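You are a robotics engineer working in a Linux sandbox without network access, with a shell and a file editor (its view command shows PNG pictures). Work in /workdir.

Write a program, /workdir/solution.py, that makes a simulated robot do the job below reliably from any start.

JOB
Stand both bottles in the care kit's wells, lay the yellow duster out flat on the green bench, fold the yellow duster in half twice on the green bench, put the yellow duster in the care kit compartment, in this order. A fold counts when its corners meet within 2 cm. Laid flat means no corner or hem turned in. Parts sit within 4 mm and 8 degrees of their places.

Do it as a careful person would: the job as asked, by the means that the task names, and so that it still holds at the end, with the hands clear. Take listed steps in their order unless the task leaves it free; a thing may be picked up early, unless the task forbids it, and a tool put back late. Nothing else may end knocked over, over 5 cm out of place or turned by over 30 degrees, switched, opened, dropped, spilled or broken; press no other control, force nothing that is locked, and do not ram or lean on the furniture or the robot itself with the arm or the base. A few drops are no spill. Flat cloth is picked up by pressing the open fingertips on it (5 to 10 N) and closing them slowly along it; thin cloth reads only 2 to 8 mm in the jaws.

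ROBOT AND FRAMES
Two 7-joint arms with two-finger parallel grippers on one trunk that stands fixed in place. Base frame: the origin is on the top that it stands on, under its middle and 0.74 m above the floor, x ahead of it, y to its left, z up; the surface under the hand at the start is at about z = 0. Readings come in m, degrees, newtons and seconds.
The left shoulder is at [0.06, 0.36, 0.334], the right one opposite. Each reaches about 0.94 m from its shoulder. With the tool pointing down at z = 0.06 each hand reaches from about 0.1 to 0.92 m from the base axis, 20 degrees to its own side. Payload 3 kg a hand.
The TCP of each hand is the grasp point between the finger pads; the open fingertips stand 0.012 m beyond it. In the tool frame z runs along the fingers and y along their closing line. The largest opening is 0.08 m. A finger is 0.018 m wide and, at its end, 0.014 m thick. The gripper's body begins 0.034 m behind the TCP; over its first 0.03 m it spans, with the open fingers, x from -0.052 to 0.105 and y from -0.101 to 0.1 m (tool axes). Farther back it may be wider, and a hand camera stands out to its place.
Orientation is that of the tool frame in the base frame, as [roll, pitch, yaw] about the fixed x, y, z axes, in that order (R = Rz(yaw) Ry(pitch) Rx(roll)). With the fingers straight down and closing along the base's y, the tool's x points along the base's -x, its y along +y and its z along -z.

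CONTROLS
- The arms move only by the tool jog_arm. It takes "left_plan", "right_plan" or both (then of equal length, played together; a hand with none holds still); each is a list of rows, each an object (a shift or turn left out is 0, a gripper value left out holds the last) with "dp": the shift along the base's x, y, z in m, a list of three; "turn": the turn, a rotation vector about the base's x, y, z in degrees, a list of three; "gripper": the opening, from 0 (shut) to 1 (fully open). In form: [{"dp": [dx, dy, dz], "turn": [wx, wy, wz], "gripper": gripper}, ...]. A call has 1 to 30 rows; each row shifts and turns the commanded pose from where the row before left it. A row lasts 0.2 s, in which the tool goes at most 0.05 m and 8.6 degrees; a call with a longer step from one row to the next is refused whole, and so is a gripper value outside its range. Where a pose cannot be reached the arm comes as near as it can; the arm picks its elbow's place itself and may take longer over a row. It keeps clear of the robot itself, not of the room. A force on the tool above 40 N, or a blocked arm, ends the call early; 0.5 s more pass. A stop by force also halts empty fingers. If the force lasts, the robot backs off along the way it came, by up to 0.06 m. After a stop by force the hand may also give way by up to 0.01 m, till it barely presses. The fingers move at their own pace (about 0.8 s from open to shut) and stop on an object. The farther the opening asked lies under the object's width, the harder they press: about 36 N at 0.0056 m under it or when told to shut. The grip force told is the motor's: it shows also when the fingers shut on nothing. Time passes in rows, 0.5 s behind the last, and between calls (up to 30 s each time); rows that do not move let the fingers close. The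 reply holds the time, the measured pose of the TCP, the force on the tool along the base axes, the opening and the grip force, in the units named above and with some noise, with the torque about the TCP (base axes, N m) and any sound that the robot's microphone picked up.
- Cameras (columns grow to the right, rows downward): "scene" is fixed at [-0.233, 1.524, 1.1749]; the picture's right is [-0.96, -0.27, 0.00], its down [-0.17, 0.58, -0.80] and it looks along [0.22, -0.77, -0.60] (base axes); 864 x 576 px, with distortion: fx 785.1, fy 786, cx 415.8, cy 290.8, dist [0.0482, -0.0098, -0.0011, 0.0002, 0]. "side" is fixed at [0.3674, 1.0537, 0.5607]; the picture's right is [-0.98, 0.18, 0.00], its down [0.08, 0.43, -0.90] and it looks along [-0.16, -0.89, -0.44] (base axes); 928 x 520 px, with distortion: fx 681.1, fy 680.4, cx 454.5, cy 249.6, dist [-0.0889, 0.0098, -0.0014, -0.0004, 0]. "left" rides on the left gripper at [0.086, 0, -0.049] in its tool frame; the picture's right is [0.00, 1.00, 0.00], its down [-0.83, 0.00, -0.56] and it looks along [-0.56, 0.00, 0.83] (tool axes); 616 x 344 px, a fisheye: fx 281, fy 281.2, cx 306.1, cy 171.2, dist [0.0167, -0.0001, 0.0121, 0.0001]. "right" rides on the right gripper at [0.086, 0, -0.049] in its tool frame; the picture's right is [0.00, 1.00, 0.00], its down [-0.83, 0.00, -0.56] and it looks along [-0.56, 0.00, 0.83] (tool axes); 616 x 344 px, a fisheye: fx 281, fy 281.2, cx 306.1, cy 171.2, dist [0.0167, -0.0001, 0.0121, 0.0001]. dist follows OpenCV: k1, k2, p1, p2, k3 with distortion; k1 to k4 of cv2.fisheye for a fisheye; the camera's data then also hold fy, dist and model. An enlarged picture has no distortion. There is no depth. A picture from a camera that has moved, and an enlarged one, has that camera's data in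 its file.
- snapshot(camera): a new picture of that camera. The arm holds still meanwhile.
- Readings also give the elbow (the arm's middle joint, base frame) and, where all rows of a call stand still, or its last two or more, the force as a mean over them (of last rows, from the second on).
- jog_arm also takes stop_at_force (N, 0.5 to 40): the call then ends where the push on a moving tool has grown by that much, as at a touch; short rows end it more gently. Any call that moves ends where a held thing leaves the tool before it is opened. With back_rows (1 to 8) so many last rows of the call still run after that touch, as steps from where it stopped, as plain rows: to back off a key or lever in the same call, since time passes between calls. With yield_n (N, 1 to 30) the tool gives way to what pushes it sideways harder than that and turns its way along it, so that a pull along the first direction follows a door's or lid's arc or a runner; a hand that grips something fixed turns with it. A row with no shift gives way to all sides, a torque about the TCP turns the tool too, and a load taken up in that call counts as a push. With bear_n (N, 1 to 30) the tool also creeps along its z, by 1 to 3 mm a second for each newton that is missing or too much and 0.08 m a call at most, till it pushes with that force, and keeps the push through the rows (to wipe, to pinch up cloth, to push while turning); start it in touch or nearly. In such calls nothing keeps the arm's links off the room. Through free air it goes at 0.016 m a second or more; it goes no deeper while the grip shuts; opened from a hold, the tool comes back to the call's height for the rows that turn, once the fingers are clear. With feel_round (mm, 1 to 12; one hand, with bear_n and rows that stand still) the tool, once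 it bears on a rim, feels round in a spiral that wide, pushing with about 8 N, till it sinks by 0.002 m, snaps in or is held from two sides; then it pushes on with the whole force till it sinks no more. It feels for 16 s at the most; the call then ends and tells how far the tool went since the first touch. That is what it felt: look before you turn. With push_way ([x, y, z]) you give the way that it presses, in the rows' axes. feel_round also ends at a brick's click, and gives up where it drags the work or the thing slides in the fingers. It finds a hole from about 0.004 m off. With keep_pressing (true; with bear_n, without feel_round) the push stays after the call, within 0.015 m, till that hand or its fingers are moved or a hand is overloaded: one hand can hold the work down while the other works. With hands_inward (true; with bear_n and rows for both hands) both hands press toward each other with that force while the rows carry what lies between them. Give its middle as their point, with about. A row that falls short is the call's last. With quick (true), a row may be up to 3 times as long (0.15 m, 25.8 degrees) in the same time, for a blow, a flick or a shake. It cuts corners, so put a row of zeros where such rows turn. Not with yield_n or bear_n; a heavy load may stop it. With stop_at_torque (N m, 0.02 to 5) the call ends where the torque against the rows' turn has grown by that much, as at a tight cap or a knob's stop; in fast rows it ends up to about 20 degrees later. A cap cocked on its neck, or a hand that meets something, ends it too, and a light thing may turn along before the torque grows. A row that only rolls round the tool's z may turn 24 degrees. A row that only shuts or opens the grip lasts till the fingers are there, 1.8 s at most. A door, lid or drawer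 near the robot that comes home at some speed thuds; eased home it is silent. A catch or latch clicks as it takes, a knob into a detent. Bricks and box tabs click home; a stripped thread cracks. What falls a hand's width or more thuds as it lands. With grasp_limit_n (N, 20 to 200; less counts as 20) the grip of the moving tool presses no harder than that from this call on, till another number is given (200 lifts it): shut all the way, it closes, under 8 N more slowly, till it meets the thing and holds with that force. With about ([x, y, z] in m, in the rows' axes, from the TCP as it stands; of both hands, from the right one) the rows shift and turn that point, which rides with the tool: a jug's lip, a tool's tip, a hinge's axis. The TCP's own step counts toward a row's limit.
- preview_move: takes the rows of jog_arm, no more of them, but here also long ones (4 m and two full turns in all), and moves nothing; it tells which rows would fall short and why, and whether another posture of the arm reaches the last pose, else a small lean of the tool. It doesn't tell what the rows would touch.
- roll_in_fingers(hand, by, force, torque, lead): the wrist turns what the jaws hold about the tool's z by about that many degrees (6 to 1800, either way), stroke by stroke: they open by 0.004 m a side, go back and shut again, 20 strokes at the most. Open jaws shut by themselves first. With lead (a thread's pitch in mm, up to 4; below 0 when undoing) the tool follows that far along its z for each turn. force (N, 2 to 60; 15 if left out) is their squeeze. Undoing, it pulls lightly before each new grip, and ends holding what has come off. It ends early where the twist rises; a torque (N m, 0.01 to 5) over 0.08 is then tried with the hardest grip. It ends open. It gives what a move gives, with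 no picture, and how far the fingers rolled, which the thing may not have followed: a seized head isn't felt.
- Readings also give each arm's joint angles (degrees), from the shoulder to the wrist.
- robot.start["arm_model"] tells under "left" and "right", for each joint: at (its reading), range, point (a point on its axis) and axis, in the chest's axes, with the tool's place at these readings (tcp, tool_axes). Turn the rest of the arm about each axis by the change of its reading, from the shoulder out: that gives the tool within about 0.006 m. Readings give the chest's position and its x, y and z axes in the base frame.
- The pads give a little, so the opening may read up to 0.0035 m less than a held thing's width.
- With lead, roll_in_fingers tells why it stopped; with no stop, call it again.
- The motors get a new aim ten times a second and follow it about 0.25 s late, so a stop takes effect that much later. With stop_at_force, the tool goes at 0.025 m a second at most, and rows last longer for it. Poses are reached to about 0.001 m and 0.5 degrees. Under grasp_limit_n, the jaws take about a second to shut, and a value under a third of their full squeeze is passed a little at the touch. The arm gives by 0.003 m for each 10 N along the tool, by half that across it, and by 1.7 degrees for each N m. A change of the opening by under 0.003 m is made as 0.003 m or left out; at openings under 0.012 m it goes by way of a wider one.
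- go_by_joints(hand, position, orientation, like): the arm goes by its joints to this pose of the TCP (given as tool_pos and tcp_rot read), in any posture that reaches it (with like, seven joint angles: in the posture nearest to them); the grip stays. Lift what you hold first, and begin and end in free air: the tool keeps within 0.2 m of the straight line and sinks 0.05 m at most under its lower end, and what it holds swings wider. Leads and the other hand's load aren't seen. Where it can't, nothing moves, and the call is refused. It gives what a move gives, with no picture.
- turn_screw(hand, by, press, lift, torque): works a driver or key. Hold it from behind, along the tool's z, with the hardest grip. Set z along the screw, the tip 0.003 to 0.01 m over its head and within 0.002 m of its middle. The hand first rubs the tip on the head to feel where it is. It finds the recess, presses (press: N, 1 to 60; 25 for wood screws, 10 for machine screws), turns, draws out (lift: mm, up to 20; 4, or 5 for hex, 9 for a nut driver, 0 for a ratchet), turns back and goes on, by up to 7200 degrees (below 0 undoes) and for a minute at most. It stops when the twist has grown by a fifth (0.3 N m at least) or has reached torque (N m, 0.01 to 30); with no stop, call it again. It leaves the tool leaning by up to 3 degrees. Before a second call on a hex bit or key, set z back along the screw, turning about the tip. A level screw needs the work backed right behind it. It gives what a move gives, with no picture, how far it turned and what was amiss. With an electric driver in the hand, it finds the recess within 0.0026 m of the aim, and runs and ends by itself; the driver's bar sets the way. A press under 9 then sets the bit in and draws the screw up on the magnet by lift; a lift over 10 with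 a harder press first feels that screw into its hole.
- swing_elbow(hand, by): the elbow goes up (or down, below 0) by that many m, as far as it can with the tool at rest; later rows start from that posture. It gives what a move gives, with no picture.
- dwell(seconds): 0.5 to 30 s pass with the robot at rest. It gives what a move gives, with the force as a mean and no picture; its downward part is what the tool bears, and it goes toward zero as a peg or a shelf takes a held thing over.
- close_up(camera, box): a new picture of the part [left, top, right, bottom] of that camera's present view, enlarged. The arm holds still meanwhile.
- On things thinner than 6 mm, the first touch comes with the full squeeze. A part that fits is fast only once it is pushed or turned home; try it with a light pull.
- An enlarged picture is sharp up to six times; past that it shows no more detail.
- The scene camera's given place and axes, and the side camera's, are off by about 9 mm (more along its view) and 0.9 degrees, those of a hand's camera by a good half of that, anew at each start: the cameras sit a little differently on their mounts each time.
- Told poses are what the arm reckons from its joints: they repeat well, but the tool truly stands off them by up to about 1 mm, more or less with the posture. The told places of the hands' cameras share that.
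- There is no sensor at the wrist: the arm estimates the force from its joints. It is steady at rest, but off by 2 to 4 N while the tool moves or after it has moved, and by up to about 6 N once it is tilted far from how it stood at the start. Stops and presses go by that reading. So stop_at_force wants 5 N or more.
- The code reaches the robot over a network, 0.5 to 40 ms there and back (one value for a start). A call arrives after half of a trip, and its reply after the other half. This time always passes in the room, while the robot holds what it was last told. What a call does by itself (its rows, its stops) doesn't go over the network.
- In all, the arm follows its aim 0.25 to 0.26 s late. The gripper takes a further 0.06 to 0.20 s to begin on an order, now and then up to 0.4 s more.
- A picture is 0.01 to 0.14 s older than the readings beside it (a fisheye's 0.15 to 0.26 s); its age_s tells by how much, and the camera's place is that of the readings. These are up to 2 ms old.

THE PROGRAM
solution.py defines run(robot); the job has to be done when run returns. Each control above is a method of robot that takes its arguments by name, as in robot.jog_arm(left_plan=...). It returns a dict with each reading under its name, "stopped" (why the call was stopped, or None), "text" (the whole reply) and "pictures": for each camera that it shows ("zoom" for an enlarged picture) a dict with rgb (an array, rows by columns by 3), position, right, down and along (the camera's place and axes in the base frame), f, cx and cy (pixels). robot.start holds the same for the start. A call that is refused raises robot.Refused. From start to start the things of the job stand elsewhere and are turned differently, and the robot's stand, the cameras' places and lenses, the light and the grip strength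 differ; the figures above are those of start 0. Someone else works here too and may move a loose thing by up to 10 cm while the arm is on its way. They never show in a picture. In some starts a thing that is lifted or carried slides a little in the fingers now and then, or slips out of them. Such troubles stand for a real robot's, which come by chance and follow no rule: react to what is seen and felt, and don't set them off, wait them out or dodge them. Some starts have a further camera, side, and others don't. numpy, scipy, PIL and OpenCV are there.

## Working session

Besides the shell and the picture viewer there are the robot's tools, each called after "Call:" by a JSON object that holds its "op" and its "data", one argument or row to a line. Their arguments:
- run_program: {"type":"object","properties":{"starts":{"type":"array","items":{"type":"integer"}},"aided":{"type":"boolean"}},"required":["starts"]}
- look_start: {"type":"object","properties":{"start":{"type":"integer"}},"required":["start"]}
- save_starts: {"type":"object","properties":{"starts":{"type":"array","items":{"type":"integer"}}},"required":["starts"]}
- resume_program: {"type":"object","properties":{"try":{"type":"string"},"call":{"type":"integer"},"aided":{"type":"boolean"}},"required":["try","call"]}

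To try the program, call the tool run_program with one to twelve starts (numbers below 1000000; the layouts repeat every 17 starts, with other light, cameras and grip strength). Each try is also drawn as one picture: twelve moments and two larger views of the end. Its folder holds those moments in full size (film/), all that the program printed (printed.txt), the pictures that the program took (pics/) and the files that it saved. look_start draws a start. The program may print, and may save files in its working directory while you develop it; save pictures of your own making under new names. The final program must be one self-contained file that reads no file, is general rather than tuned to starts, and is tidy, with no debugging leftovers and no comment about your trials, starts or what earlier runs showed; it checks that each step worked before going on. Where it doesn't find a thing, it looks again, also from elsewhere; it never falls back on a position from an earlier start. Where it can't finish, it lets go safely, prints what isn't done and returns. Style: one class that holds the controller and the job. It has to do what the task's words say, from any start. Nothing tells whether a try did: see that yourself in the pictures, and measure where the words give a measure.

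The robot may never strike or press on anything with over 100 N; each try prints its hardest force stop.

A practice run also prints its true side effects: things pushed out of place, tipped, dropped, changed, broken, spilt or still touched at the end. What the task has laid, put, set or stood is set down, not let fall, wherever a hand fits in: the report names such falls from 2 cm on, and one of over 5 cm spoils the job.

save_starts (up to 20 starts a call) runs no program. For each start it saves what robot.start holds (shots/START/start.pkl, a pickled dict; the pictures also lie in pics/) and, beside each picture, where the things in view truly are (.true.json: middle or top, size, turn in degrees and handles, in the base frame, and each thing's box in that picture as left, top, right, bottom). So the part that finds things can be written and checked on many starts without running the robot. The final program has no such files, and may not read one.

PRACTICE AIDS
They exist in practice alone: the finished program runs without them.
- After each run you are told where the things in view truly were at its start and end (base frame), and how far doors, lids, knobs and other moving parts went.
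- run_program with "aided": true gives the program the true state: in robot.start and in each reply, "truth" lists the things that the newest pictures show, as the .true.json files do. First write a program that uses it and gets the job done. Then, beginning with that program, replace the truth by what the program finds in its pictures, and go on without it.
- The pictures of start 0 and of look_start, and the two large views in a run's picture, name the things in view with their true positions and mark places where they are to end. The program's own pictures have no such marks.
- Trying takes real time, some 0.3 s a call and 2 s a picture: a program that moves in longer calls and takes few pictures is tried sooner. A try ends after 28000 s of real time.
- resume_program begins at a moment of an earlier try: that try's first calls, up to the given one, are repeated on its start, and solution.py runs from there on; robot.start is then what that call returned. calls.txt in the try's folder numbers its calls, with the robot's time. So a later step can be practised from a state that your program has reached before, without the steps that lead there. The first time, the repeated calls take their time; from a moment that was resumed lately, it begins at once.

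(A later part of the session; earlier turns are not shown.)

View /workdir/tmp/a.png

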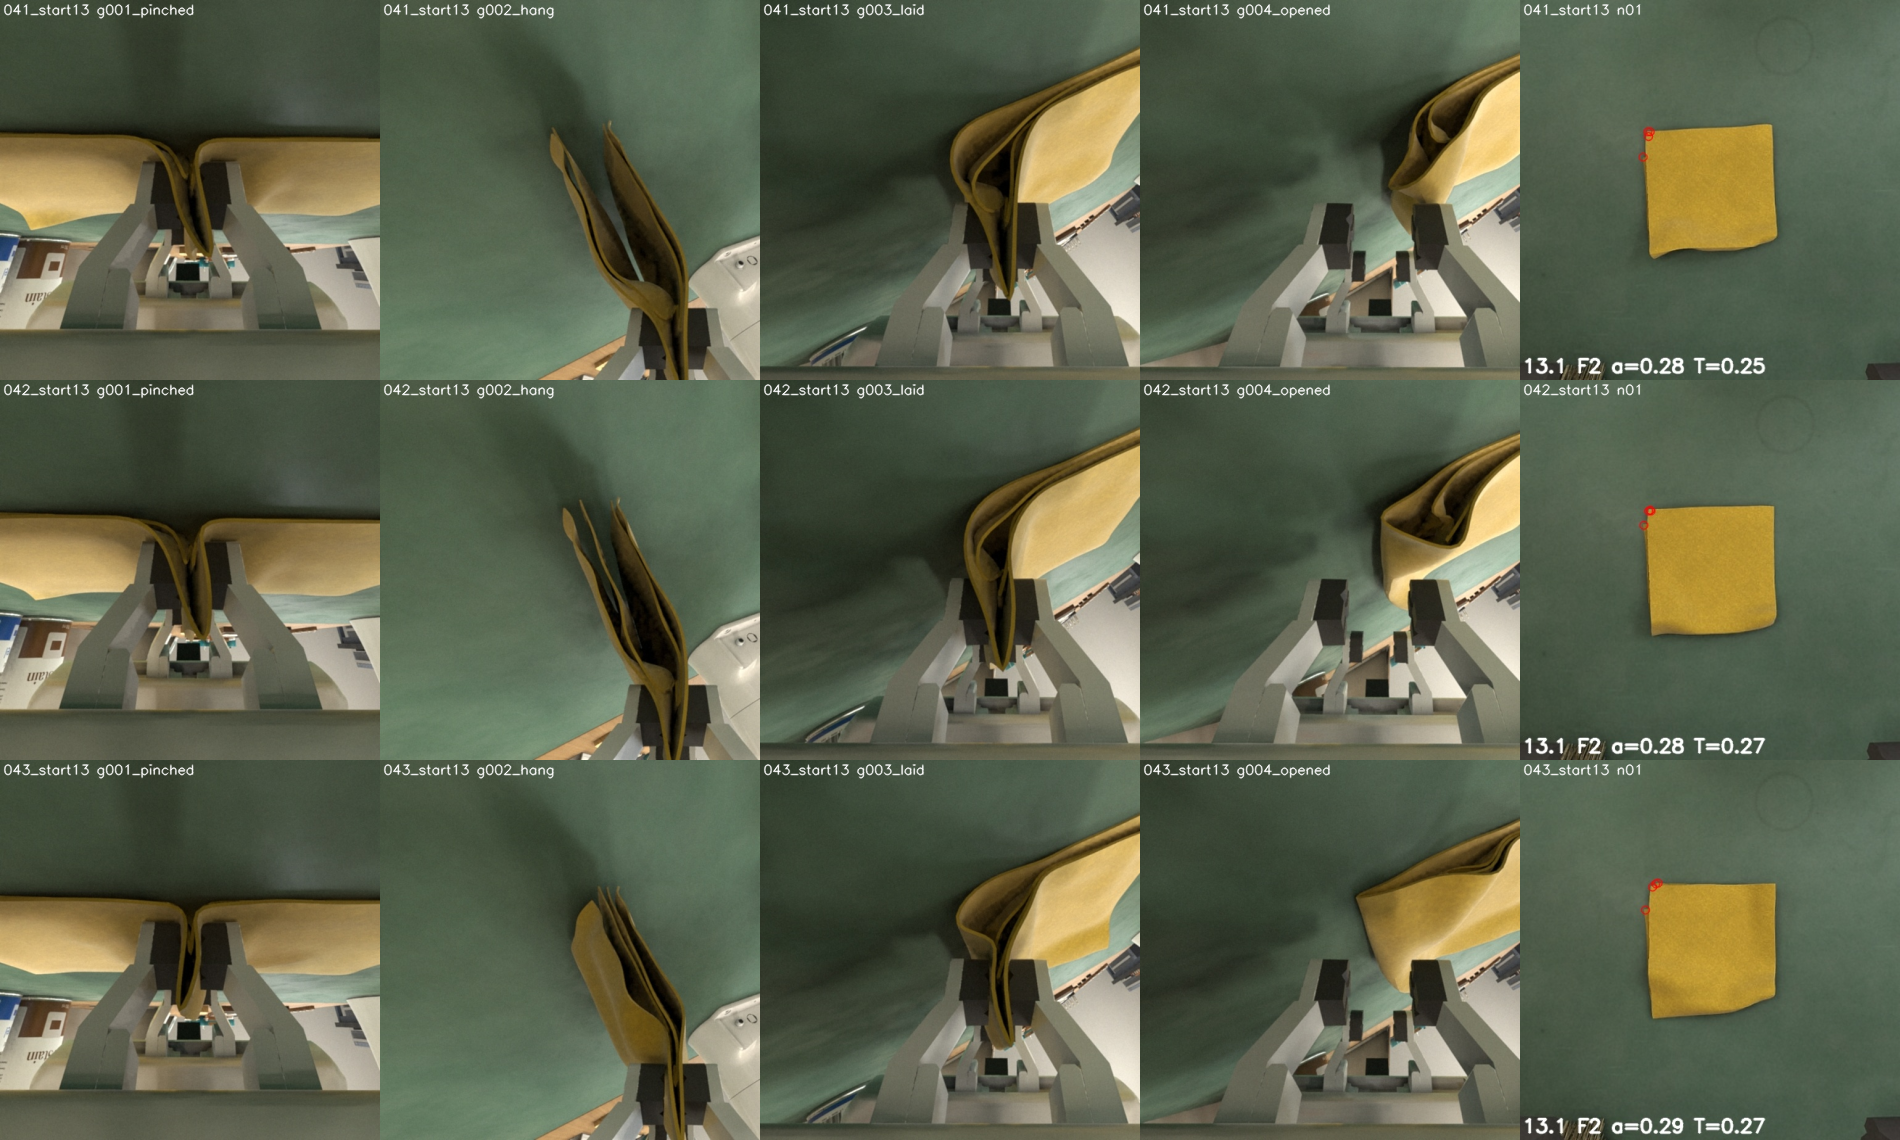

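```bash
cd /workdir; cat src/20_motion.py src/30_seeing.py
```

```text
class Job:
    """The controller of both arms and the job that it does."""

    def __init__(self, robot):
        self.robot = robot
        self.state = robot.start
        self.aim = {hand: pose_of((0, 0), 0) for hand in HANDS}
        for hand in HANDS:
            self.aim[hand] = self.measured(hand)
        self.camera_error = {hand: np.zeros(6) for hand in HANDS}
        self.bench_colour = {}
        self.free = np.zeros(MAP_SHAPE, bool)
        self.overhang = np.zeros(MAP_SHAPE, bool)
        self.room = None
        self.walls = None
        self.kit = None
        self.bottles = {}
        self.load = {}
        self.pinch_width = {}
        self.duster_place = np.array([0.36, 0.28])
        self.chance = np.random.default_rng(0)

    # ------------------------------------------------------------------ moving

    def measured(self, hand):
        """The pose as the arm reads it, with the opening last asked for."""
        position = self.state[hand + '_tool_pos']
        return oriented(changed(self.aim[hand], xy=position[:2], z=position[2]),
                        Rotation.from_euler('xyz', self.state[hand + '_tcp_rot'], degrees=True))

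    def move(self, *legs, step=0.045, **options):
        """Goes through legs, each {hand: pose} with an optional 'step' (m a row) or 'rows'.

        Returns whether the hands got to the last pose without a stop.
        """
        hands = [hand for hand in HANDS if any(hand in leg for leg in legs)]
        track = [{hand: self.aim[hand] for hand in hands}]
        for leg in legs:
            begin = track[-1]
            shift = {hand: leg.get(hand, begin[hand]) - begin[hand] for hand in hands}
            rows = max(leg.get('rows', 1), *(
                int(np.ceil(max(np.linalg.norm(d[:3]) / leg.get('step', step), np.linalg.norm(d[3:6]) / 8.0) - 1e-6))
                for d in shift.values()))
            for row in range(1, rows + 1):
                track.append({hand: changed(begin[hand] + shift[hand] * row / rows,
                                            opening=begin[hand][6] + shift[hand][6]) for hand in hands})
        while len(track) > 1:
            part = track[:31]
            if self.play(part, options):
                track = track[len(part) - 1:]
            elif options or 'left the tool' not in str(self.state['stopped']) or not all(map(self.holds_cloth, hands)):
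                return False
            else:
                done = np.argmin([sum(np.linalg.norm((stop[hand] - self.aim[hand])[:3]) for hand in hands) for stop in part])
                track = [{hand: self.aim[hand] for hand in hands}] + track[done + 1:]
                if len(track) > 1:
                    track.insert(1, {hand: (track[0][hand] + track[1][hand]) / 2 for hand in hands})
        return True

    def play(self, track, options):
        """One call of jog_arm along a track of poses."""
        plans = {}
        for hand in track[0]:
            plans[hand + '_plan'] = rows = []
            for before, after in zip(track, track[1:]):
                turn = rotation_of(after[hand]) * rotation_of(before[hand]).inv()
                rows.append({'dp': (after[hand] - before[hand])[:3].tolist(),
                             'turn': turn.as_rotvec(degrees=True).tolist(),
                             'gripper': float(np.clip(after[hand][6] / FULL_OPENING, 0, 1))})
        self.state = self.robot.jog_arm(**plans, **options)
        arrived = not self.state['stopped']
        for hand, goal in track[-1].items():
            self.aim[hand] = goal
            off = self.measured(hand) - goal
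            if 'bear_n' not in options:
                arrived = arrived and np.linalg.norm(off[:3]) < 0.012 and np.linalg.norm(off[3:6]) < 5
        for hand, goal in track[-1].items():
            if not arrived or 'bear_n' in options:
                self.aim[hand] = self.measured(hand)
        return arrived

    def margins(self, hand, poses):
        """How far (m) each pose is from the arm's limits and from touching the room; below 0 is bad."""
        poses = np.atleast_2d(poses)
        balls, slack = arm_balls(hand, poses)
        if hand in self.load:
            balls = np.concatenate([balls, self.load[hand] + np.pad(poses[:, None, :3], ((0, 0), (0, 0), (0, 1)))], axis=1)
        x, y, z, radius = np.moveaxis(balls, 2, 0)
        gaps = [slack, ball_gap(balls[:, :14], MAST_BALLS), (z - radius)[:, 2:].min(axis=1) + 0.006]
        for owner in HANDS:
            gaps.append(ball_gap(balls[:, :14 if owner == hand else 20], BASE_BALLS + [*shoulder_of(owner), 0]))
        if self.room is not None:
            front, right = self.walls
            gaps.append((np.minimum(front - x - np.where(z > 0.2, 0.025, 0.0), y - right) - radius).min(axis=1))
            cells = np.clip(np.rint((balls[..., :2] - MAP_ORIGIN) / MAP_CELL).astype(int), 0, np.array(MAP_SHAPE) - 1)
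            above = np.maximum(z - CLUTTER_HEIGHT, 0)
            gaps.append((np.hypot(self.room[cells[..., 0], cells[..., 1]], above) - radius).min(axis=1))
        if self.kit is not None:
            local = np.abs(turned(balls[..., :2] - self.kit[:2], -self.kit[2]))
            outside = np.linalg.norm(np.maximum(local - KIT_HALF, 0), axis=-1)
            clear = np.hypot(outside, np.maximum(z - KIT_TOP, 0)) - radius
            inside = np.abs(turned(balls[:, :2, :2] - self.on_kit(COMPARTMENT_MIDDLE), -self.kit[2]))
            clear[:, :2] = np.maximum(clear[:, :2], (COMPARTMENT_HALF - inside).min(axis=-1) - radius[:, :2])
            gaps.append(clear.min(axis=1) + 0.004)
        for name, (place, floor) in self.bottles.items():
            outside = np.maximum(np.linalg.norm(balls[..., :2] - place, axis=-1) - BOTTLES[name]['radius'], 0)
            gaps.append((np.hypot(outside, np.maximum(z - floor - BOTTLES[name]['height'], 0)) - radius).min(axis=1))
        return np.min(gaps, axis=0)

    def pair_margins(self, poses):
        """The margins of both arms at {hand: poses}, which includes the gap between them."""
        poses = {hand: np.atleast_2d(poses.get(hand, self.aim[hand])) for hand in HANDS}
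        gap = ball_gap(*(arm_balls(hand, poses[hand])[0] for hand in HANDS)) - 0.005
        return np.minimum(gap, np.minimum(*(self.margins(hand, poses[hand]) for hand in HANDS)))

    def on_kit(self, local):
        return self.kit[:2] + turned(local, self.kit[2])

    def route(self, hand, goal, height):
        """Poses from the present one to the goal: up to this height, across past everything, and down."""
        begin = self.aim[hand]
        first, last = changed(begin, z=max(begin[2], height)), changed(goal, z=max(goal[2], height))
        middle = (first + last) / 2
        vias = [middle] + [changed(middle, xy=middle[:2] + shift) for shift in grid(*[np.arange(-3, 4) * 0.05] * 2)]
        if hand not in self.load:
            vias += [changed(via, z=max(middle[2], z), pitch=pitch, roll=0) for via in vias[1::3]
                     for z, pitch in ((0.22, middle[4]), (0.22, 0), (0.35, 0))]
        vias = np.array(vias)
        share = np.linspace(0, 1, 9)[1:, None, None]
        samples = np.concatenate([first + (vias - first) * share, vias + (last - vias) * share[:-1]])
        ends = min(0.008, *self.margins(hand, [first, last]))
        lack = np.maximum(ends - self.margins(hand, samples.reshape(-1, 7)).reshape(-1, len(vias)).min(axis=0), 0)
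        length = sum(np.linalg.norm((vias - end)[:, :6] * [1, 1, 1, 0, 0.002, 0.002], axis=1) for end in (first, last))
        via = vias[np.argmin(length + 100 * lack)]
        return [begin, first, changed(via, opening=goal[6]), last, goal]

    def travel(self, goals, height=0.15, **options):
        """Takes hands to their goals through free air, together if they keep apart, else in turn."""
        routes = {hand: self.route(hand, goal, height) for hand, goal in goals.items()}
        orders = [[tuple(goals)]] + ([[(LEFT,), (RIGHT,)], [(RIGHT,), (LEFT,)]] if len(goals) > 1 else [])
        plans = []
        for order in orders:
            legs, track = [], [dict(self.aim)]
            for hands, index in itertools.product(order, range(1, 5)):
                leg = {hand: routes[hand][index] for hand in hands}
                if any(np.abs(pose - track[-1][hand])[:6].max() > 1e-4 for hand, pose in leg.items()):
                    legs.append(leg)
                    track.append({**track[-1], **leg})
            plans.append((min(self.least_gap(track), 0.01), legs))
        gap, legs = max(plans, key=lambda plan: plan[0])
        if gap < -0.008:
            away = [hand for hand in goals if not self.rests(hand) and self.aim[hand][6] > 0]
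            if len(goals) < 2 or not away:
                raise Trouble('the arms are in each other\'s way')
            hand = max(away, key=lambda hand: self.least_gap([self.aim, {**self.aim, hand: self.resting(hand)}]))
            log('RES via rest', hand, gap)
            self.travel({hand: self.resting(hand)}, height)
            return self.travel(goals, height, **options)
        if not self.move(*legs, dict(goals), **options):
            raise Trouble('a move fell short: ' + str(self.state['stopped'] or 'out of reach'))
        self.raise_elbows()

    @staticmethod
    def least_gap(track):
        """The least distance between the arms along a track of {hand: pose} for both."""
        steps = np.linspace(0, len(track) - 1, 8 * len(track))[1:]
        balls = []
        for hand in HANDS:
            poses = np.array([stop[hand] for stop in track])
            poses = np.column_stack([np.interp(steps, range(len(track)), column) for column in poses.T])
            balls.append(arm_balls(hand, poses)[0])
        return ball_gap(*balls).min()

    def lean_options(self, hand, track):
        """Each pose of a track in all leans, and what each costs; on the bench both fingertips stay level."""
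        poses = changed(np.repeat(track[:, None], len(LEANS), axis=1), pitch=LEANS[:, 0], roll=LEANS[:, 1])
        costs = np.where(track[:, 2:3] < 0.03, (LEANS[:, 0] / 20) ** 2 + 100 * np.abs(LEANS[:, 1]),
                         np.sum((LEANS / 60) ** 2, axis=1))
        balls = arm_balls(hand, poses.reshape(-1, 7))[0]
        outward = track[:, :2] - shoulder_of(hand)[:2]
        outward = np.repeat(outward / np.linalg.norm(outward, axis=1, keepdims=True), len(LEANS), axis=0)
        cramped = np.maximum(-0.13 - np.sum((balls[:, ELBOW, :2] - shoulder_of(hand)[:2]) * outward, axis=1), 0)
        lack = np.maximum(0.01 - self.margins(hand, poses.reshape(-1, 7)), 0)
        return poses, costs + (1000 * lack + 15 * cramped).reshape(costs.shape), balls.reshape(*costs.shape, -1, 4)

    def best_leans(self, options):
        """The cost and {hand: track} of the leans that suit both arms; a hand without options rests."""
        options = dict(options)
        count = len(next(iter(options.values()))[0])
        for hand in set(HANDS) - set(options):
            rest = self.resting(hand)
            options[hand] = [np.tile(part, (count,) + (1,) * part.ndim) for part in (
                rest[None], np.zeros(1), arm_balls(hand, rest)[0])]
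        (left, left_costs, left_balls), (right, right_costs, right_balls) = (options[hand] for hand in HANDS)
        gap = ball_gap(left_balls[:, :, None], right_balls[:, None])
        costs = (left_costs[:, :, None] + right_costs[:, None] + 600 * np.maximum(0.015 - gap, 0)
                 + 100 * np.maximum(0.04 - gap, 0)).reshape(count, -1)
        first, second = np.unravel_index(costs.argmin(axis=1), gap.shape[1:])
        return costs.min(axis=1).sum(), {LEFT: left[range(count), first], RIGHT: right[range(count), second]}

    def leaned(self, tracks):
        """The legs along {hand: track}, with leans that keep the arms within reach and off everything."""
        leaned = self.best_leans({hand: self.lean_options(hand, np.array(track)) for hand, track in tracks.items()})[1]
        return [dict(zip(tracks, poses)) for poses in zip(*(leaned[hand] for hand in tracks))]

    def plan_tracks(self, ways):
        """Picks one of the ways, and hands, yaws and leans for it.

        A way is (cost, tracks, plays): one or two tracks of upright poses, and by how many degrees the yaw of
        each may differ. Returns the cost, the way's index, and the legs, whose hands come in the tracks' order.
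        """
        candidates = []
        for index, (cost, tracks, plays) in enumerate(ways):
            options = [{hand: [] for hand in HANDS} for _ in tracks]
            for (number, track), hand in itertools.product(enumerate(tracks), HANDS):
                for flip, play in itertools.product(range(-360, 361, 180), {-plays[number], 0, plays[number]}):
                    yaws = track[:, 3] + flip + play
                    if np.abs(yaws).max() < 200:
                        option = self.lean_options(hand, changed(track, yaw=yaws))
                        crossing = np.maximum(-SIDE[hand] * track[:, 1], 0).mean()
                        options[number][hand].append((abs(play) / 60 + np.abs(yaws).mean() / 200 + 4 * crossing, option))
            for hands in itertools.permutations(HANDS, len(tracks)):
                for choice in itertools.product(*(option[hand] for option, hand in zip(options, hands))):
                    extra = cost + sum(part[0] for part in choice)
                    bound = extra + sum(part[1][1].min(axis=1).sum() for part in choice)
                    candidates.append((bound, extra, index, {hand: part[1] for hand, part in zip(hands, choice)}))
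        best = (np.inf, None, None)
        for bound, extra, index, options in sorted(candidates, key=lambda candidate: candidate[0])[:16]:
            if bound < best[0]:
                cost, tracks = self.best_leans(options)
                if cost + extra < best[0]:
                    best = cost + extra, index, [dict(zip(options, poses)) for poses in zip(*map(tracks.get, options))]
        return best

    def raise_elbows(self):
        """Brings an elbow that has drifted aside back over its arm, and unwinds a resting arm's shoulder."""
        for hand in HANDS:
            pose, joints = self.aim[hand], self.state[hand + '_joint angles']
            drift = np.linalg.norm(arm_balls(hand, pose)[0][0, ELBOW, :3] - self.state[hand + '_elbow'])
            before = (self.state[hand + '_elbow'], joints)
            try:
                if self.rests(hand) and (abs(joints[2]) > 60 or drift > 0.07):
                    self.state = self.robot.go_by_joints(
                        hand=hand, position=pose[:3].tolist(), like=list(RESTING_JOINTS),
                        orientation=rotation_of(pose).as_euler('xyz', degrees=True).tolist())
                    log('RES unwind', hand, before, '->', self.state[hand + '_elbow'], self.state[hand + '_joint angles'], self.state['stopped'], self.measured(hand) - pose)
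                    if self.state['stopped']:
                        self.aim[hand] = self.measured(hand)
< truncated lines 251-305 >
...and']], 2, 0)
        view['bench'] = (view['red'] < 0.14) & (np.abs(view['blue']) < 0.17) & (view['light'] > -1.2)
        view['yellow'] = (view['blue'] < -0.33) & (view['red'] > 0.15)
        smooth = blurred(view['rgb'], 0.8) / np.exp(self.bench_colour[view['hand']][2])
        view['smooth'] = np.dstack([smooth, np.ones(smooth.shape[:2])]).astype(np.float32)

    def hide_fingers(self, view):
        """Marks the part of a view that the hand's own fingers may cover."""
        pose = self.measured(view['hand'])
        half = self.state[view['hand'] + '_opening'] / 2
        hidden = np.zeros(view['bench'].shape, np.uint8)
        for side in (-1, 1):
            corners = grid([-0.012, 0.012], side * (half + np.array([-0.002, 0.018])), [-0.04, 0.014])
            corners[:, 1] += side * 0.012 * (corners[:, 2] < 0) * (np.abs(corners[:, 1]) > half + 0.01)
            pixels = pixels_of(view, pose[:3] + rotation_of(pose).apply(corners))
            cv2.fillConvexPoly(hidden, cv2.convexHull(np.clip(pixels, -5000, 5000).astype(np.int32)), 1)
        view['hidden'] = hidden > 0
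        view['smooth'][view['hidden'], 3] = 0

    def calibrate(self, views):
        """Finds how the hand cameras truly sit, so that the bench's grain agrees between views."""
        patch, search = 36, 12
        grains = []
        for view in views:
            grain = top_view(view, blurred(view['light'], 0.8), MAP_ORIGIN, MAP_SHAPE, MAP_CELL)
            bench = top_view(view, view['bench'], MAP_ORIGIN, MAP_SHAPE, MAP_CELL) > 0.99
            bench = cv2.erode(bench.astype(np.uint8), disc(4)).astype(np.float32)
            grain = (grain - blurred(grain * bench, 3.5) / np.maximum(blurred(bench, 3.5), 1e-3)) * bench
            grains.append((np.clip(grain, -0.04, 0.04), cv2.blur(bench, (patch, patch), anchor=(0, 0)) > 0.85))
        matches = []
        for a, b in itertools.combinations(range(len(views)), 2):
            pairs = []
            for row, column in np.argwhere((grains[a][1] & grains[b][1])[::14, ::14]) * 14:
                around = grains[b][0][max(row - search, 0):row + patch + search,
                                      max(column - search, 0):column + patch + search]
                if around.shape != (patch + 2 * search,) * 2:
                    continue
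                scores = cv2.matchTemplate(around, grains[a][0][row:row + patch, column:column + patch],
                                           cv2.TM_CCOEFF_NORMED)
                peak = peak_of(scores)
                if peak is not None and scores.max() > 0.33:
                    middle = np.array([row, column]) + (patch - 1) / 2
                    pairs.append([middle, middle + peak - search])
            if len(pairs) > 3:
                points = np.pad(MAP_ORIGIN + MAP_CELL * np.array(pairs), ((0, 0), (0, 0), (0, 1)))
                matches.append([(views[i], pixels_of(views[i], points[:, k])) for k, i in enumerate((a, b))])
        spread = np.tile([0.003] * 3 + [0.005] * 3, 2)

        def misfit(scaled):
            error = dict(zip(HANDS, (scaled * spread).reshape(2, 6)))
            gaps = [np.subtract(*(on_level(self.placed(view, error[view['hand']]), pixels, 0.0)
                                  for view, pixels in match)).ravel() for match in matches]
            return np.concatenate([*gaps, scaled * 0.001])

        scaled = np.zeros(12)
        for tolerance in (0.004, 0.001):
            scaled = least_squares(misfit, scaled, loss='cauchy', f_scale=tolerance, diff_step=1e-3).x
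        self.camera_error = dict(zip(HANDS, (scaled * spread).reshape(2, 6)))
        return [self.placed(view, self.camera_error[view['hand']]) for view in views]

    def kit_outline(self, cell):
        """The kit and a margin around it, as a polygon on the map in cells of this size."""
        outline = self.on_kit(SQUARE * (KIT_HALF + 0.02))
        return np.rint((outline - MAP_ORIGIN) / cell)[:, ::-1].astype(np.int32)

    def map_bench(self, views):
        """Adds the bench that these views show to the map of free room."""
        for view in views:
            seen = top_view(view, view['bench'], MAP_ORIGIN, MAP_SHAPE, MAP_CELL) > 0.5
            self.free |= cv2.morphologyEx(seen.astype(np.uint8), cv2.MORPH_OPEN, disc(3)) > 0
        _, parts, stats, _ = cv2.connectedComponentsWithStats(self.free.astype(np.uint8))
        bench = parts == 1 + np.argmax(stats[1:, cv2.CC_STAT_AREA])
        self.walls = (MAP_ORIGIN[0] + MAP_CELL * np.flatnonzero(bench.sum(axis=1) > 40)[-1] - 0.008,
                      MAP_ORIGIN[1] + MAP_CELL * np.flatnonzero(bench.sum(axis=0) > 40)[0] + 0.008)
        free = (bench & ~self.overhang).astype(np.uint8)
        if self.kit is not None:
            cv2.fillPoly(free, [self.kit_outline(MAP_CELL)], 1)
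        for place, _ in self.bottles.values():
            cv2.circle(free, np.rint((place - MAP_ORIGIN) / MAP_CELL)[::-1].astype(int).tolist(), 25, 1, -1)
        cloth = max((self.cloth_mask(view, MAP_CELL) for view in views), key=np.sum)
        self.free |= cv2.dilate(cloth, disc(3)) > 0
        free = cv2.morphologyEx(free | cv2.dilate(cloth, disc(3)), cv2.MORPH_CLOSE, disc(4))
        self.room = cv2.distanceTransform(free, cv2.DIST_L2, 5) * MAP_CELL

    def map_overhangs(self, views):
        """Marks the brush's red handle, which juts out over bench that is seen to be free."""
        votes = sum(top_view(view, view['red'] > 0.66, MAP_ORIGIN, MAP_SHAPE, MAP_CELL, HANDLE_HEIGHT) for view in views)
        votes[:round((self.walls[0] - 0.13 - MAP_ORIGIN[0]) / MAP_CELL)] = 0
        self.overhang = cv2.dilate((votes > 2.5).astype(np.uint8), disc(2)) > 0

    def cloth_mask(self, view, cell):
        """The duster's silhouette on the map, in cells of this size."""
        shape = np.rint(np.array(MAP_SHAPE) * MAP_CELL / cell).astype(int)
        yellow = top_view(view, view['yellow'], MAP_ORIGIN, shape, cell, 0.002) > 0.5
        bench = top_view(view, view['bench'], MAP_ORIGIN, shape, cell, 0.002) > 0.5
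        if self.kit is not None:
            bench = cv2.fillPoly(bench.astype(np.uint8), [self.kit_outline(cell)], 1)
        count, parts, stats, _ = cv2.connectedComponentsWithStats(yellow.astype(np.uint8))
        mask = np.zeros(shape, np.uint8)
        for part in 1 + np.argsort(-stats[1:, cv2.CC_STAT_AREA])[:min(count - 1, 4)]:
            piece = (parts == part).astype(np.uint8)
            rim = cv2.dilate(piece, disc(round(0.01 / cell))) > cv2.dilate(piece, disc(round(0.004 / cell)))
            if piece.sum() * cell ** 2 > 0.004 and bench[rim].mean() > 0.4:
                outlines, _ = cv2.findContours(piece, cv2.RETR_EXTERNAL, cv2.CHAIN_APPROX_NONE)
                return cv2.drawContours(mask, outlines, -1, 1, -1)
        return mask

    def find_kit(self, views):
        """The kit's (x, y, yaw) from its red floor and its outline, or None."""
        floor = np.max([top_view(view, (view['red'] > 0.66) & (view['blue'] > -0.02), MAP_ORIGIN, MAP_SHAPE,
                                 MAP_CELL, KIT_FLOOR) for view in views], axis=0) > 0.5
        floor = cv2.morphologyEx(floor.astype(np.uint8), cv2.MORPH_OPEN, disc(17))
        outlines, _ = cv2.findContours(floor, cv2.RETR_EXTERNAL, cv2.CHAIN_APPROX_NONE)
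        if not outlines:
            return None
        middle, size, angle = cv2.minAreaRect(max(outlines, key=cv2.contourArea))
        if not all(0.16 < side * MAP_CELL < 0.23 for side in size):
            return None
        middle = MAP_ORIGIN + MAP_CELL * np.array(middle[::-1])
        block = grid(np.linspace(0.115, 0.155, 4), np.linspace(-0.09, 0.09, 12))

        def wood(yaw):
            points = raised(middle + turned(block, yaw), KIT_TOP)
            return sum(sampled(view, ((view['red'] > 0.28) & (view['light'] < 0.3)).astype(np.float32), points).sum()
                       for view in views)

        yaw = max(-angle + np.arange(0, 360, 90), key=wood)
        views = sorted(views, key=lambda view: np.linalg.norm(view['place'][:2] - middle))[:4]
        return self.fit_kit(views, [*(middle - turned(COMPARTMENT_MIDDLE, yaw)), wrapped(yaw)], 0.003)[0]

    @staticmethod
    def fit_kit(views, start, step):
        """Moves the kit's model onto the edges in these views."""
        ring = np.array([heading(angle) for angle in range(0, 360, 15)])
        outlines = []
        for view in views:
            camera = turned(view['place'][:2] - start[:2], -start[2])
            points = [raised(bottle['well'] + ring * (bottle['radius'] + 0.001), KIT_TOP) for bottle in BOTTLES.values()]
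            normals = [ring, ring]
            for normal in np.array([[1, 0], [0, 1], [-1, 0], [0, -1]]):
                line = (normal + np.outer(np.linspace(-0.9, 0.9, 16), across(normal))) * KIT_HALF
                points.append(raised(line, KIT_TOP if camera @ normal < np.abs(normal) @ KIT_HALF else 0.0))
                normals.append(np.tile(normal, (16, 1)))
            outlines.append((np.concatenate(points), raised(turned(np.concatenate(normals), start[2]), 0.0)))

        def score(candidates, gap):
            total = 0
            for view, (points, normals) in zip(views, outlines):
                places = np.array([kit[:2] + turned(points[:, :2], kit[2]) for kit in candidates])
                total = total + edge_strength(view, raised(places, points[:, 2]), normals, gap)
            return total / len(views)

        return climbed(score, start, (step, step, step * 400))

    @staticmethod
    def bottle_likeness(view, bottle, places, floor):
        """How well (0 to 1) the colours in a view fit this bottle standing at each place."""
        neutral = (view['red'] > 0.05) & (view['red'] < 0.45) & (view['blue'] > -0.12) & ~view['hidden']
        toward = view['place'][:2] - places
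        toward /= np.linalg.norm(toward, axis=1, keepdims=True) + 1e-9

        def mean_of(image, radius, z, angles):
            points = np.stack([places + radius * turned(toward, angle) for angle in angles], axis=1)
            return sampled(view, image.astype(np.float32), raised(points, floor + z)).mean(axis=1)

        cap = (0.006, bottle['height'] - 0.002, range(0, 360, 60))
        shoulder = (0.7 * bottle['radius'] + 0.3 * CAP_RADIUS, bottle['height'] - CAP_HEIGHT - 0.7 * SHOULDER_HEIGHT,
                    range(-75, 76, 30))
        likeness = mean_of(neutral, *cap) * mean_of(neutral if bottle['white'] else view['yellow'], *shoulder)
        cap_light = mean_of(view['light'], *cap)
        if not bottle['white']:
            return likeness * (cap_light < 0.4)
        return (likeness * mean_of(view['light'] > 0.15, *shoulder)
                * np.clip((mean_of(view['light'], *shoulder) - cap_light) / 0.4, 0, 1))

    def find_bottle(self, views, name, near=None, floor=0.0):
        """Where this bottle stands, or None; near limits the search to the reach of a nudge."""
        bottle = BOTTLES[name]
        if near is None:
            places = grid(np.arange(0.1, self.walls[0], 0.003), np.arange(self.walls[1], 0.15, 0.003))
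        else:
            places = near + grid(*[np.arange(-0.13, 0.13, 0.002)] * 2)
        likeness = np.array([self.bottle_likeness(view, bottle, places, floor) for view in views])
        best = np.argmax(likeness.sum(axis=0))
        witnesses = [view for view, like in zip(views, likeness[:, best]) if like > 0.5]
        if len(witnesses) < min(2, len(views)):
            return None
        return self.fit_bottle(witnesses, bottle, places[best], floor)[0]

    @staticmethod
    def fit_bottle(views, bottle, start, floor):
        """Moves a standing bottle's model onto the edges in these views."""
        outlines = []
        top, radius = bottle['height'], bottle['radius']
        for view in views:
            toward = view['place'][:2] - start
            points, normals = [], []
            for size, low, high in ((radius, 0.03, top - CAP_HEIGHT - SHOULDER_HEIGHT), (CAP_RADIUS, top - CAP_HEIGHT, top)):
                tangent = np.degrees(np.arccos(min(size / np.linalg.norm(toward), 1)))
                for side, z in itertools.product((-1, 1), np.linspace(low, high, 10)):
                    normals.append(heading(bearing(toward) + side * tangent))
                    points.append([*(size * normals[-1]), floor + z])
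            for size, z, facing in ((CAP_RADIUS, top - 0.0005, 180), (CAP_RADIUS, top - CAP_HEIGHT, 0),
                                    (radius, bottle['label'][1], 0)):
                for angle in np.linspace(-70, 70, 14):
                    normals.append(heading(bearing(toward) + facing + angle))
                    points.append([*(size * normals[-1]), floor + z])
            outlines.append((np.array(points), raised(normals, 0.0)))

        def score(candidates, gap):
            return np.mean([edge_strength(view, raised(candidates, 0.0)[:, None] + points, normals, gap)
                            for view, (points, normals) in zip(views, outlines)], axis=0)

        return climbed(score, start, (0.0015, 0.0015))

    def survey(self):
        """Looks over the bench from several poses with both hands, calibrates, and finds the things."""
        views = []
        for x, y, z, yaw, pitch, roll in ((0.42, 0.33, 0.4, 0, 15, 0), (0.45, 0.22, 0.33, -65, 25, 0),
                                          (0.4, 0.36, 0.3, 35, 5, 0), (0.44, 0.2, 0.36, 0, 18, 12)):
            self.move({hand: pose_of((x, side * y), z, side * yaw, pitch, side * roll) for hand, side in SIDE.items()},
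                      {'rows': 1})
            views += [self.picture(hand) for hand in HANDS]
        views = self.calibrate(views)
        self.map_bench(views)
        self.map_overhangs(views)
        self.kit = self.find_kit(views)
        for name in BOTTLES:
            place = self.find_bottle(views, name)
            if place is not None:
                self.bottles[name] = (place, 0.0)
        self.map_bench(views)

    def look_at(self, hand, target, distance=0.3, yaw=None, width=300, clear=True):
        """Takes a picture of a point from about that far, from a pose that is free and close by."""
        options = grid(np.arange(-180, 181, 15), [5, 15, 26, 36, 46], [-20, 0, 20], [distance, distance * 1.12])
        poses = np.column_stack([np.zeros((len(options), 3)), options[:, :3], np.full(len(options), FULL_OPENING)])
        sight = np.array([-np.sin(np.radians(28)), 0, np.cos(np.radians(28))])
        poses[:, :3] = target - rotation_of(poses).apply(CAMERA_MOUNT + options[:, 3:] * sight)
        aside = {OTHER[hand]: self.resting(OTHER[hand])} if clear else {}
        cost = (np.abs(poses[:, 3] - (self.aim[hand][3] if yaw is None else yaw)) / (90 if yaw is None else 30)
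                + np.hypot(poses[:, 4] - 26, poses[:, 5]) / 20 + options[:, 3] / distance
                + 300 * np.maximum(0.012 - self.pair_margins({hand: poses, **aside}), 0))
        self.travel({hand: poses[np.argmin(cost)], **aside})
        return self.picture(hand, target, width)
```

```bash
cd /workdir; cat src/40_bottles.py src/50_duster.py
```

```text
    # ------------------------------------------------------------------ bottles

    def plan_bottle(self, name):
        """The hand, and its poses at the bottle's cap and in the well, for carrying it upright."""
        bottle, (place, floor) = BOTTLES[name], self.bottles[name]
        well, grip = self.on_kit(bottle['well']), bottle['height'] - 0.004
        others, self.bottles = self.bottles, {key: spot for key, spot in self.bottles.items() if key != name}
        yaws, plans = np.arange(-180.0, 181.0, 10.0), []
        for hand, pitch in itertools.product(HANDS, range(-40, 65, 10)):
            picks = np.array([pose_of(place, floor + grip, yaw, pitch, opening=0.06) for yaw in yaws])
            drops = np.array([pose_of(well, KIT_FLOOR + grip, yaw, pitch, opening=0.04) for yaw in yaws])
            lacks = [np.maximum(0.011 - np.min([self.margins(hand, stage) for stage in (
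                poses, changed(poses, z=poses[0, 2] + 0.04), drawn_back(poses, 0.05))], axis=0), 0)
                for poses in (picks, drops)]
            cost = (300 * np.add.outer(*lacks) + np.abs(np.subtract.outer(yaws, yaws)) / 150
                    + np.abs(yaws - self.aim[hand][3])[:, None] / 200 + abs(pitch) / (40 if pitch > 0 else 25)
                    + (1.5 if hand == LEFT else 0))
            pick, drop = np.unravel_index(np.argmin(cost), cost.shape)
            plans.append((cost.min(), hand, picks[pick], drops[drop]))
        self.bottles = others
        return min(plans, key=lambda plan: plan[0])[1:]

    def take_bottle(self, name):
        """Grips the bottle by its cap. Returns the hand and its pose in the well, or None."""
        hand, pick, drop = self.plan_bottle(name)
        self.travel({hand: changed(drawn_back(pick, 0.05), opening=FULL_OPENING), OTHER[hand]: self.resting(OTHER[hand])})
        place, floor = self.bottles.pop(name)
        seen = self.find_bottle([self.picture(hand, pick[:3] - [0, 0, 0.03], 260)], name, place, floor)
        if seen is None:
            return None
        if np.linalg.norm(seen - place) > 0.015:
            self.bottles[name] = (seen, floor)
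            return None
        pick = changed(pick, xy=seen)
        if self.move({hand: drawn_back(pick, 0.035)}, {hand: pick, 'step': 0.02}, {'rows': 1}):
            self.move({hand: changed(pick, opening=0.03)}, {hand: changed(pick, opening=0.0)}, {'rows': 1})
        if self.holds_cap(hand):
            return hand, drop
        self.let_go(hand, 0.06)
        return None

    def holds_cap(self, hand):
        return abs(self.state[hand + '_opening'] - 2 * CAP_RADIUS) < 0.005 and self.aim[hand][6] == 0

    def let_go(self, hand, opening):
        """Opens the jaws where they are and draws the hand back."""
        self.load.pop(hand, None)
        pose = changed(self.aim[hand], opening=opening)
        self.move({hand: pose}, {hand: drawn_back(pose, 0.05), 'step': 0.025}, {'rows': 1})

    def set_in_well(self, hand, name, drop):
        """Carries the held bottle low to its well and eases it in."""
        bottle, seated = BOTTLES[name], drop[2]
        self.load[hand] = np.array([[0, 0, -depth, bottle['radius']]
                                    for depth in (0.03, 0.055, bottle['height'] - bottle['radius'] - 0.006)])
        over = changed(drop, z=seated + KIT_TOP - KIT_FLOOR + 0.008, opening=0.0)
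        aside = changed(over, xy=over[:2] + (0.035 + 0.0004 * max(over[4], 0)) * heading(over[3]))
        if self.margins(hand, aside)[0] < 0:
            aside = over
        self.travel({hand: aside}, over[2], step=0.03)
        view = self.picture(hand, raised(over[:2], KIT_TOP), 320)
        self.kit, score = self.fit_kit([view], self.kit, 0.001)
        log('kit', self.kit, score, 'aside', aside[:2] - over[:2])
        over = changed(over, xy=self.on_kit(bottle['well']))
        self.move({hand: over}, {'rows': 1})
        self.move({hand: changed(over, z=seated - 0.002)}, step=0.005, stop_at_force=6)
        log('RES first', name, self.aim[hand][2] - seated, over)
        if self.aim[hand][2] > seated + 0.012:
            self.move({hand: self.aim[hand], 'rows': 2}, bear_n=10, feel_round=4, push_way=[0, 0, -1])
            log('RES felt', name, self.aim[hand][2] - seated, self.aim[hand][:2] - over[:2])

    def look_for_bottle(self, name, near):
        """Looks for a bottle from above where it last was, then from elsewhere."""
        views = []
        for target, yaw in ((near, None), (near, 60), (self.kit[:2], 0), ((0.42, -0.15), 0)):
            views.append(self.look_at(RIGHT, raised(target, 0.05), 0.33, yaw, 360))
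            place = self.find_bottle(views[-2:], name, near if len(views) < 3 else None)
            if place is not None:
                self.bottles[name] = (place, 0.0)
                return
        raise Trouble('the ' + name + ' is not to be seen standing')

    def stow_bottle(self, name):
        """Stands a bottle in its well, and sees that it stands there."""
        bottle, last = BOTTLES[name], np.array([0.45, -0.3])
        for _ in range(6):
            if name not in self.bottles:
                self.look_for_bottle(name, last)
            last = self.bottles[name][0]
            held = self.take_bottle(name)
            if not held:
                continue
            hand, drop = held
            try:
                self.set_in_well(hand, name, drop)
            except Trouble:
                if self.holds_cap(hand):
                    raise
            last = self.aim[hand][:2]
            self.let_go(hand, 0.04)
            well = self.on_kit(bottle['well'])
            if np.linalg.norm(last - well) < 0.02:
                view = self.picture(hand, raised(well, 0.07), 260)
                place = self.find_bottle([view], name, well, KIT_FLOOR)
                log('RES check', name, None if place is None else place - well)
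                if place is not None and np.linalg.norm(place - well) < 0.007:
                    self.bottles[name] = (well, KIT_FLOOR)
                    return
        raise Trouble('the ' + name + ' is not in its well')

    # ------------------------------------------------------------------ seeing the duster

    def see_duster(self):
        """The duster's outline as seen from above; looks again, also from elsewhere, if it isn't seen whole."""
        targets = [self.duster_place, self.duster_place, (0.38, 0.3), (0.38, -0.1), self.kit[:2], (0.3, 0.1)]
        for attempt in range(8):
            target = np.array(targets[attempt % len(targets)])
            hand = LEFT if target[1] > -0.08 else RIGHT
            view = self.look_at(hand, raised(target, 0.0), 0.46 + 0.03 * min(attempt, 2), 0, 310 + 16 * min(attempt, 2))
            mask = self.cloth_mask(view, 0.001)
            if not mask.any():
                continue
            outline = max(cv2.findContours(mask, cv2.RETR_EXTERNAL, cv2.CHAIN_APPROX_NONE)[0], key=len)
            outline = MAP_ORIGIN + 0.001 * outline[:, 0, ::-1]
            self.duster_place = middle = (outline.min(axis=0) + outline.max(axis=0)) / 2
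            beyond = outline + 0.006 * (outline - middle) / np.linalg.norm(outline - middle, axis=1, keepdims=True)
            if sampled(view, view['smooth'], raised(beyond, 0.0))[:, 3].min() > 0.5:
                self.map_bench([view])
                self.duster = self.described(view, outline)
                return self.duster
            targets.insert(attempt + 1, middle)
        raise Trouble('the duster is not to be seen')

    @staticmethod
    def described(view, outline):
        """Area, middle and convex corners of an outline, which runs anticlockwise with points 2 mm apart."""
        area = cv2.contourArea(outline.astype(np.float32), True)
        outline = outline if area > 0 else outline[::-1]
        outline = np.mean([np.roll(outline, shift, axis=0) for shift in (-1, 0, 1)], axis=0)
        length = np.cumsum(np.linalg.norm(outline - np.roll(outline, 1, axis=0), axis=1))
        steps = np.arange(0, length[-1], 0.002)
        outline = np.column_stack([np.interp(steps, length, column, period=length[-1]) for column in outline.T])
        count = len(outline)
        before, after = (np.roll(outline, shift, axis=0) - outline for shift in (8, -8))
        angles = (np.degrees(np.arctan2(*before.T[::-1]) - np.arctan2(*after.T[::-1]))) % 360
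        corners = []
        for index in np.flatnonzero((angles < 135) & (angles <= np.min(
                [np.roll(angles, shift) for shift in range(-7, 8)], axis=0))):
            lines, runs = [], []
            for way in (1, -1):
                points = outline[(index + way * np.arange(3, count // 2)) % count]
                run = 8
                while run < min(len(points), 160):
                    off = (points[:run] - points[0]) @ across(unit(points[run] - points[0]))
                    bend = unit(points[run] - points[run - 5]) @ unit(points[run - 5] - points[max(run - 25, 0)])
                    if np.abs(off).max() > 0.002 + 0.00008 * run or bend < 0.8:
                        break
                    run += 1
                near = points[:int(np.clip(run - 3, 6, 25))]
                direction = np.linalg.svd(near - near.mean(axis=0))[2][0]
                lines.append((near.mean(axis=0), direction * np.sign(direction @ (near[-1] - near[0]))))
                runs.append(points[max(run - 3, 0)])
            (first, along), (second, back) = lines
            angle = (bearing(back) - bearing(along)) % 360
            point = outline[index]
            if 30 < angle < 150:
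                point = first + along * ((second - first) @ across(back)) / (along @ across(back))
            blunt = np.linalg.norm(outline - point, axis=1).min()
            corners.append(dict(tip=outline[index], point=point if blunt < 0.012 else outline[index], blunt=blunt,
                                angle=angle, sides=(along, back), ends=runs,
                                inward=unit(unit(before[index]) + unit(after[index]))))
        shading = np.linalg.norm(blurred(view['smooth'][..., :3], 0.5) - blurred(view['smooth'][..., :3], 2.5), axis=2)
        shading = (shading / np.linalg.norm(view['smooth'][..., :3], axis=2).clip(0.05)).astype(np.float32)
        for corner in corners:
            patch = corner['point'] + grid(*[np.arange(0.007, 0.045, 0.001)] * 2) @ np.array(corner['sides'])
            corner['rough'] = np.percentile(sampled(view, shading, raised(patch, 0.002)), 97)
            corner['runs'] = [np.linalg.norm(end - corner['point']) for end in corner['ends']]
        frame = cv2.boxPoints(cv2.minAreaRect(outline.astype(np.float32))).astype(float)
        frame = frame if cv2.contourArea(frame.astype(np.float32), True) > 0 else frame[::-1]
        size = np.sort(np.linalg.norm(frame[:2] - frame[1:3], axis=1))
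        return dict(outline=outline, area=abs(area) / DUSTER ** 2, corners=corners, view=view, frame=frame, size=size,
                    fill=abs(area) / size.prod(), middle=frame.mean(axis=0))

    @staticmethod
    def corner_in(view, point, outward):
        """Where the corner that is expected at a point lies; its two edges face these outward directions."""
        steps = np.arange(-0.055, 0.04, 0.001) + 0.0005
        places = raised(point + grid(steps, steps) @ outward, 0.002)
        cloth = sampled(view, view['yellow'].astype(np.float32), places).reshape(len(steps), -1)
        seen = sampled(view, view['smooth'], places)[:, 3].reshape(cloth.shape) > 0.5
        edges = np.zeros(2)
        for axis in (0, 1, 0, 1):
            band = (steps > edges[1 - axis] - 0.04) & (steps < edges[1 - axis] - 0.008)
            lines, known = (np.moveaxis(image, axis, 1)[band] for image in (cloth, seen))
            if not band.any():
                return None
            edges[axis] = np.median(steps[-1] - 0.001 * ((lines < 0.5) & known).sum(axis=1))
        return point + edges @ outward if np.abs(edges).max() < 0.03 else None

    def corners_seen(self, expected, forward):
        """{hand: corner} of the hem that faces forward, each seen by its hand; None if one isn't there."""
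        middle, corners = np.mean(list(expected.values()), axis=0), {}
        for hand, point in expected.items():
            aside = across(forward) * np.sign(across(forward) @ (point - middle))
            corners[hand] = self.corner_in(self.picture(hand, raised(point, 0.0), 240), point, np.array([forward, aside]))
        log('RES seen', {h: None if c is None else c - expected[h] for h, c in corners.items()})
        return None if any(corner is None for corner in corners.values()) else corners
```

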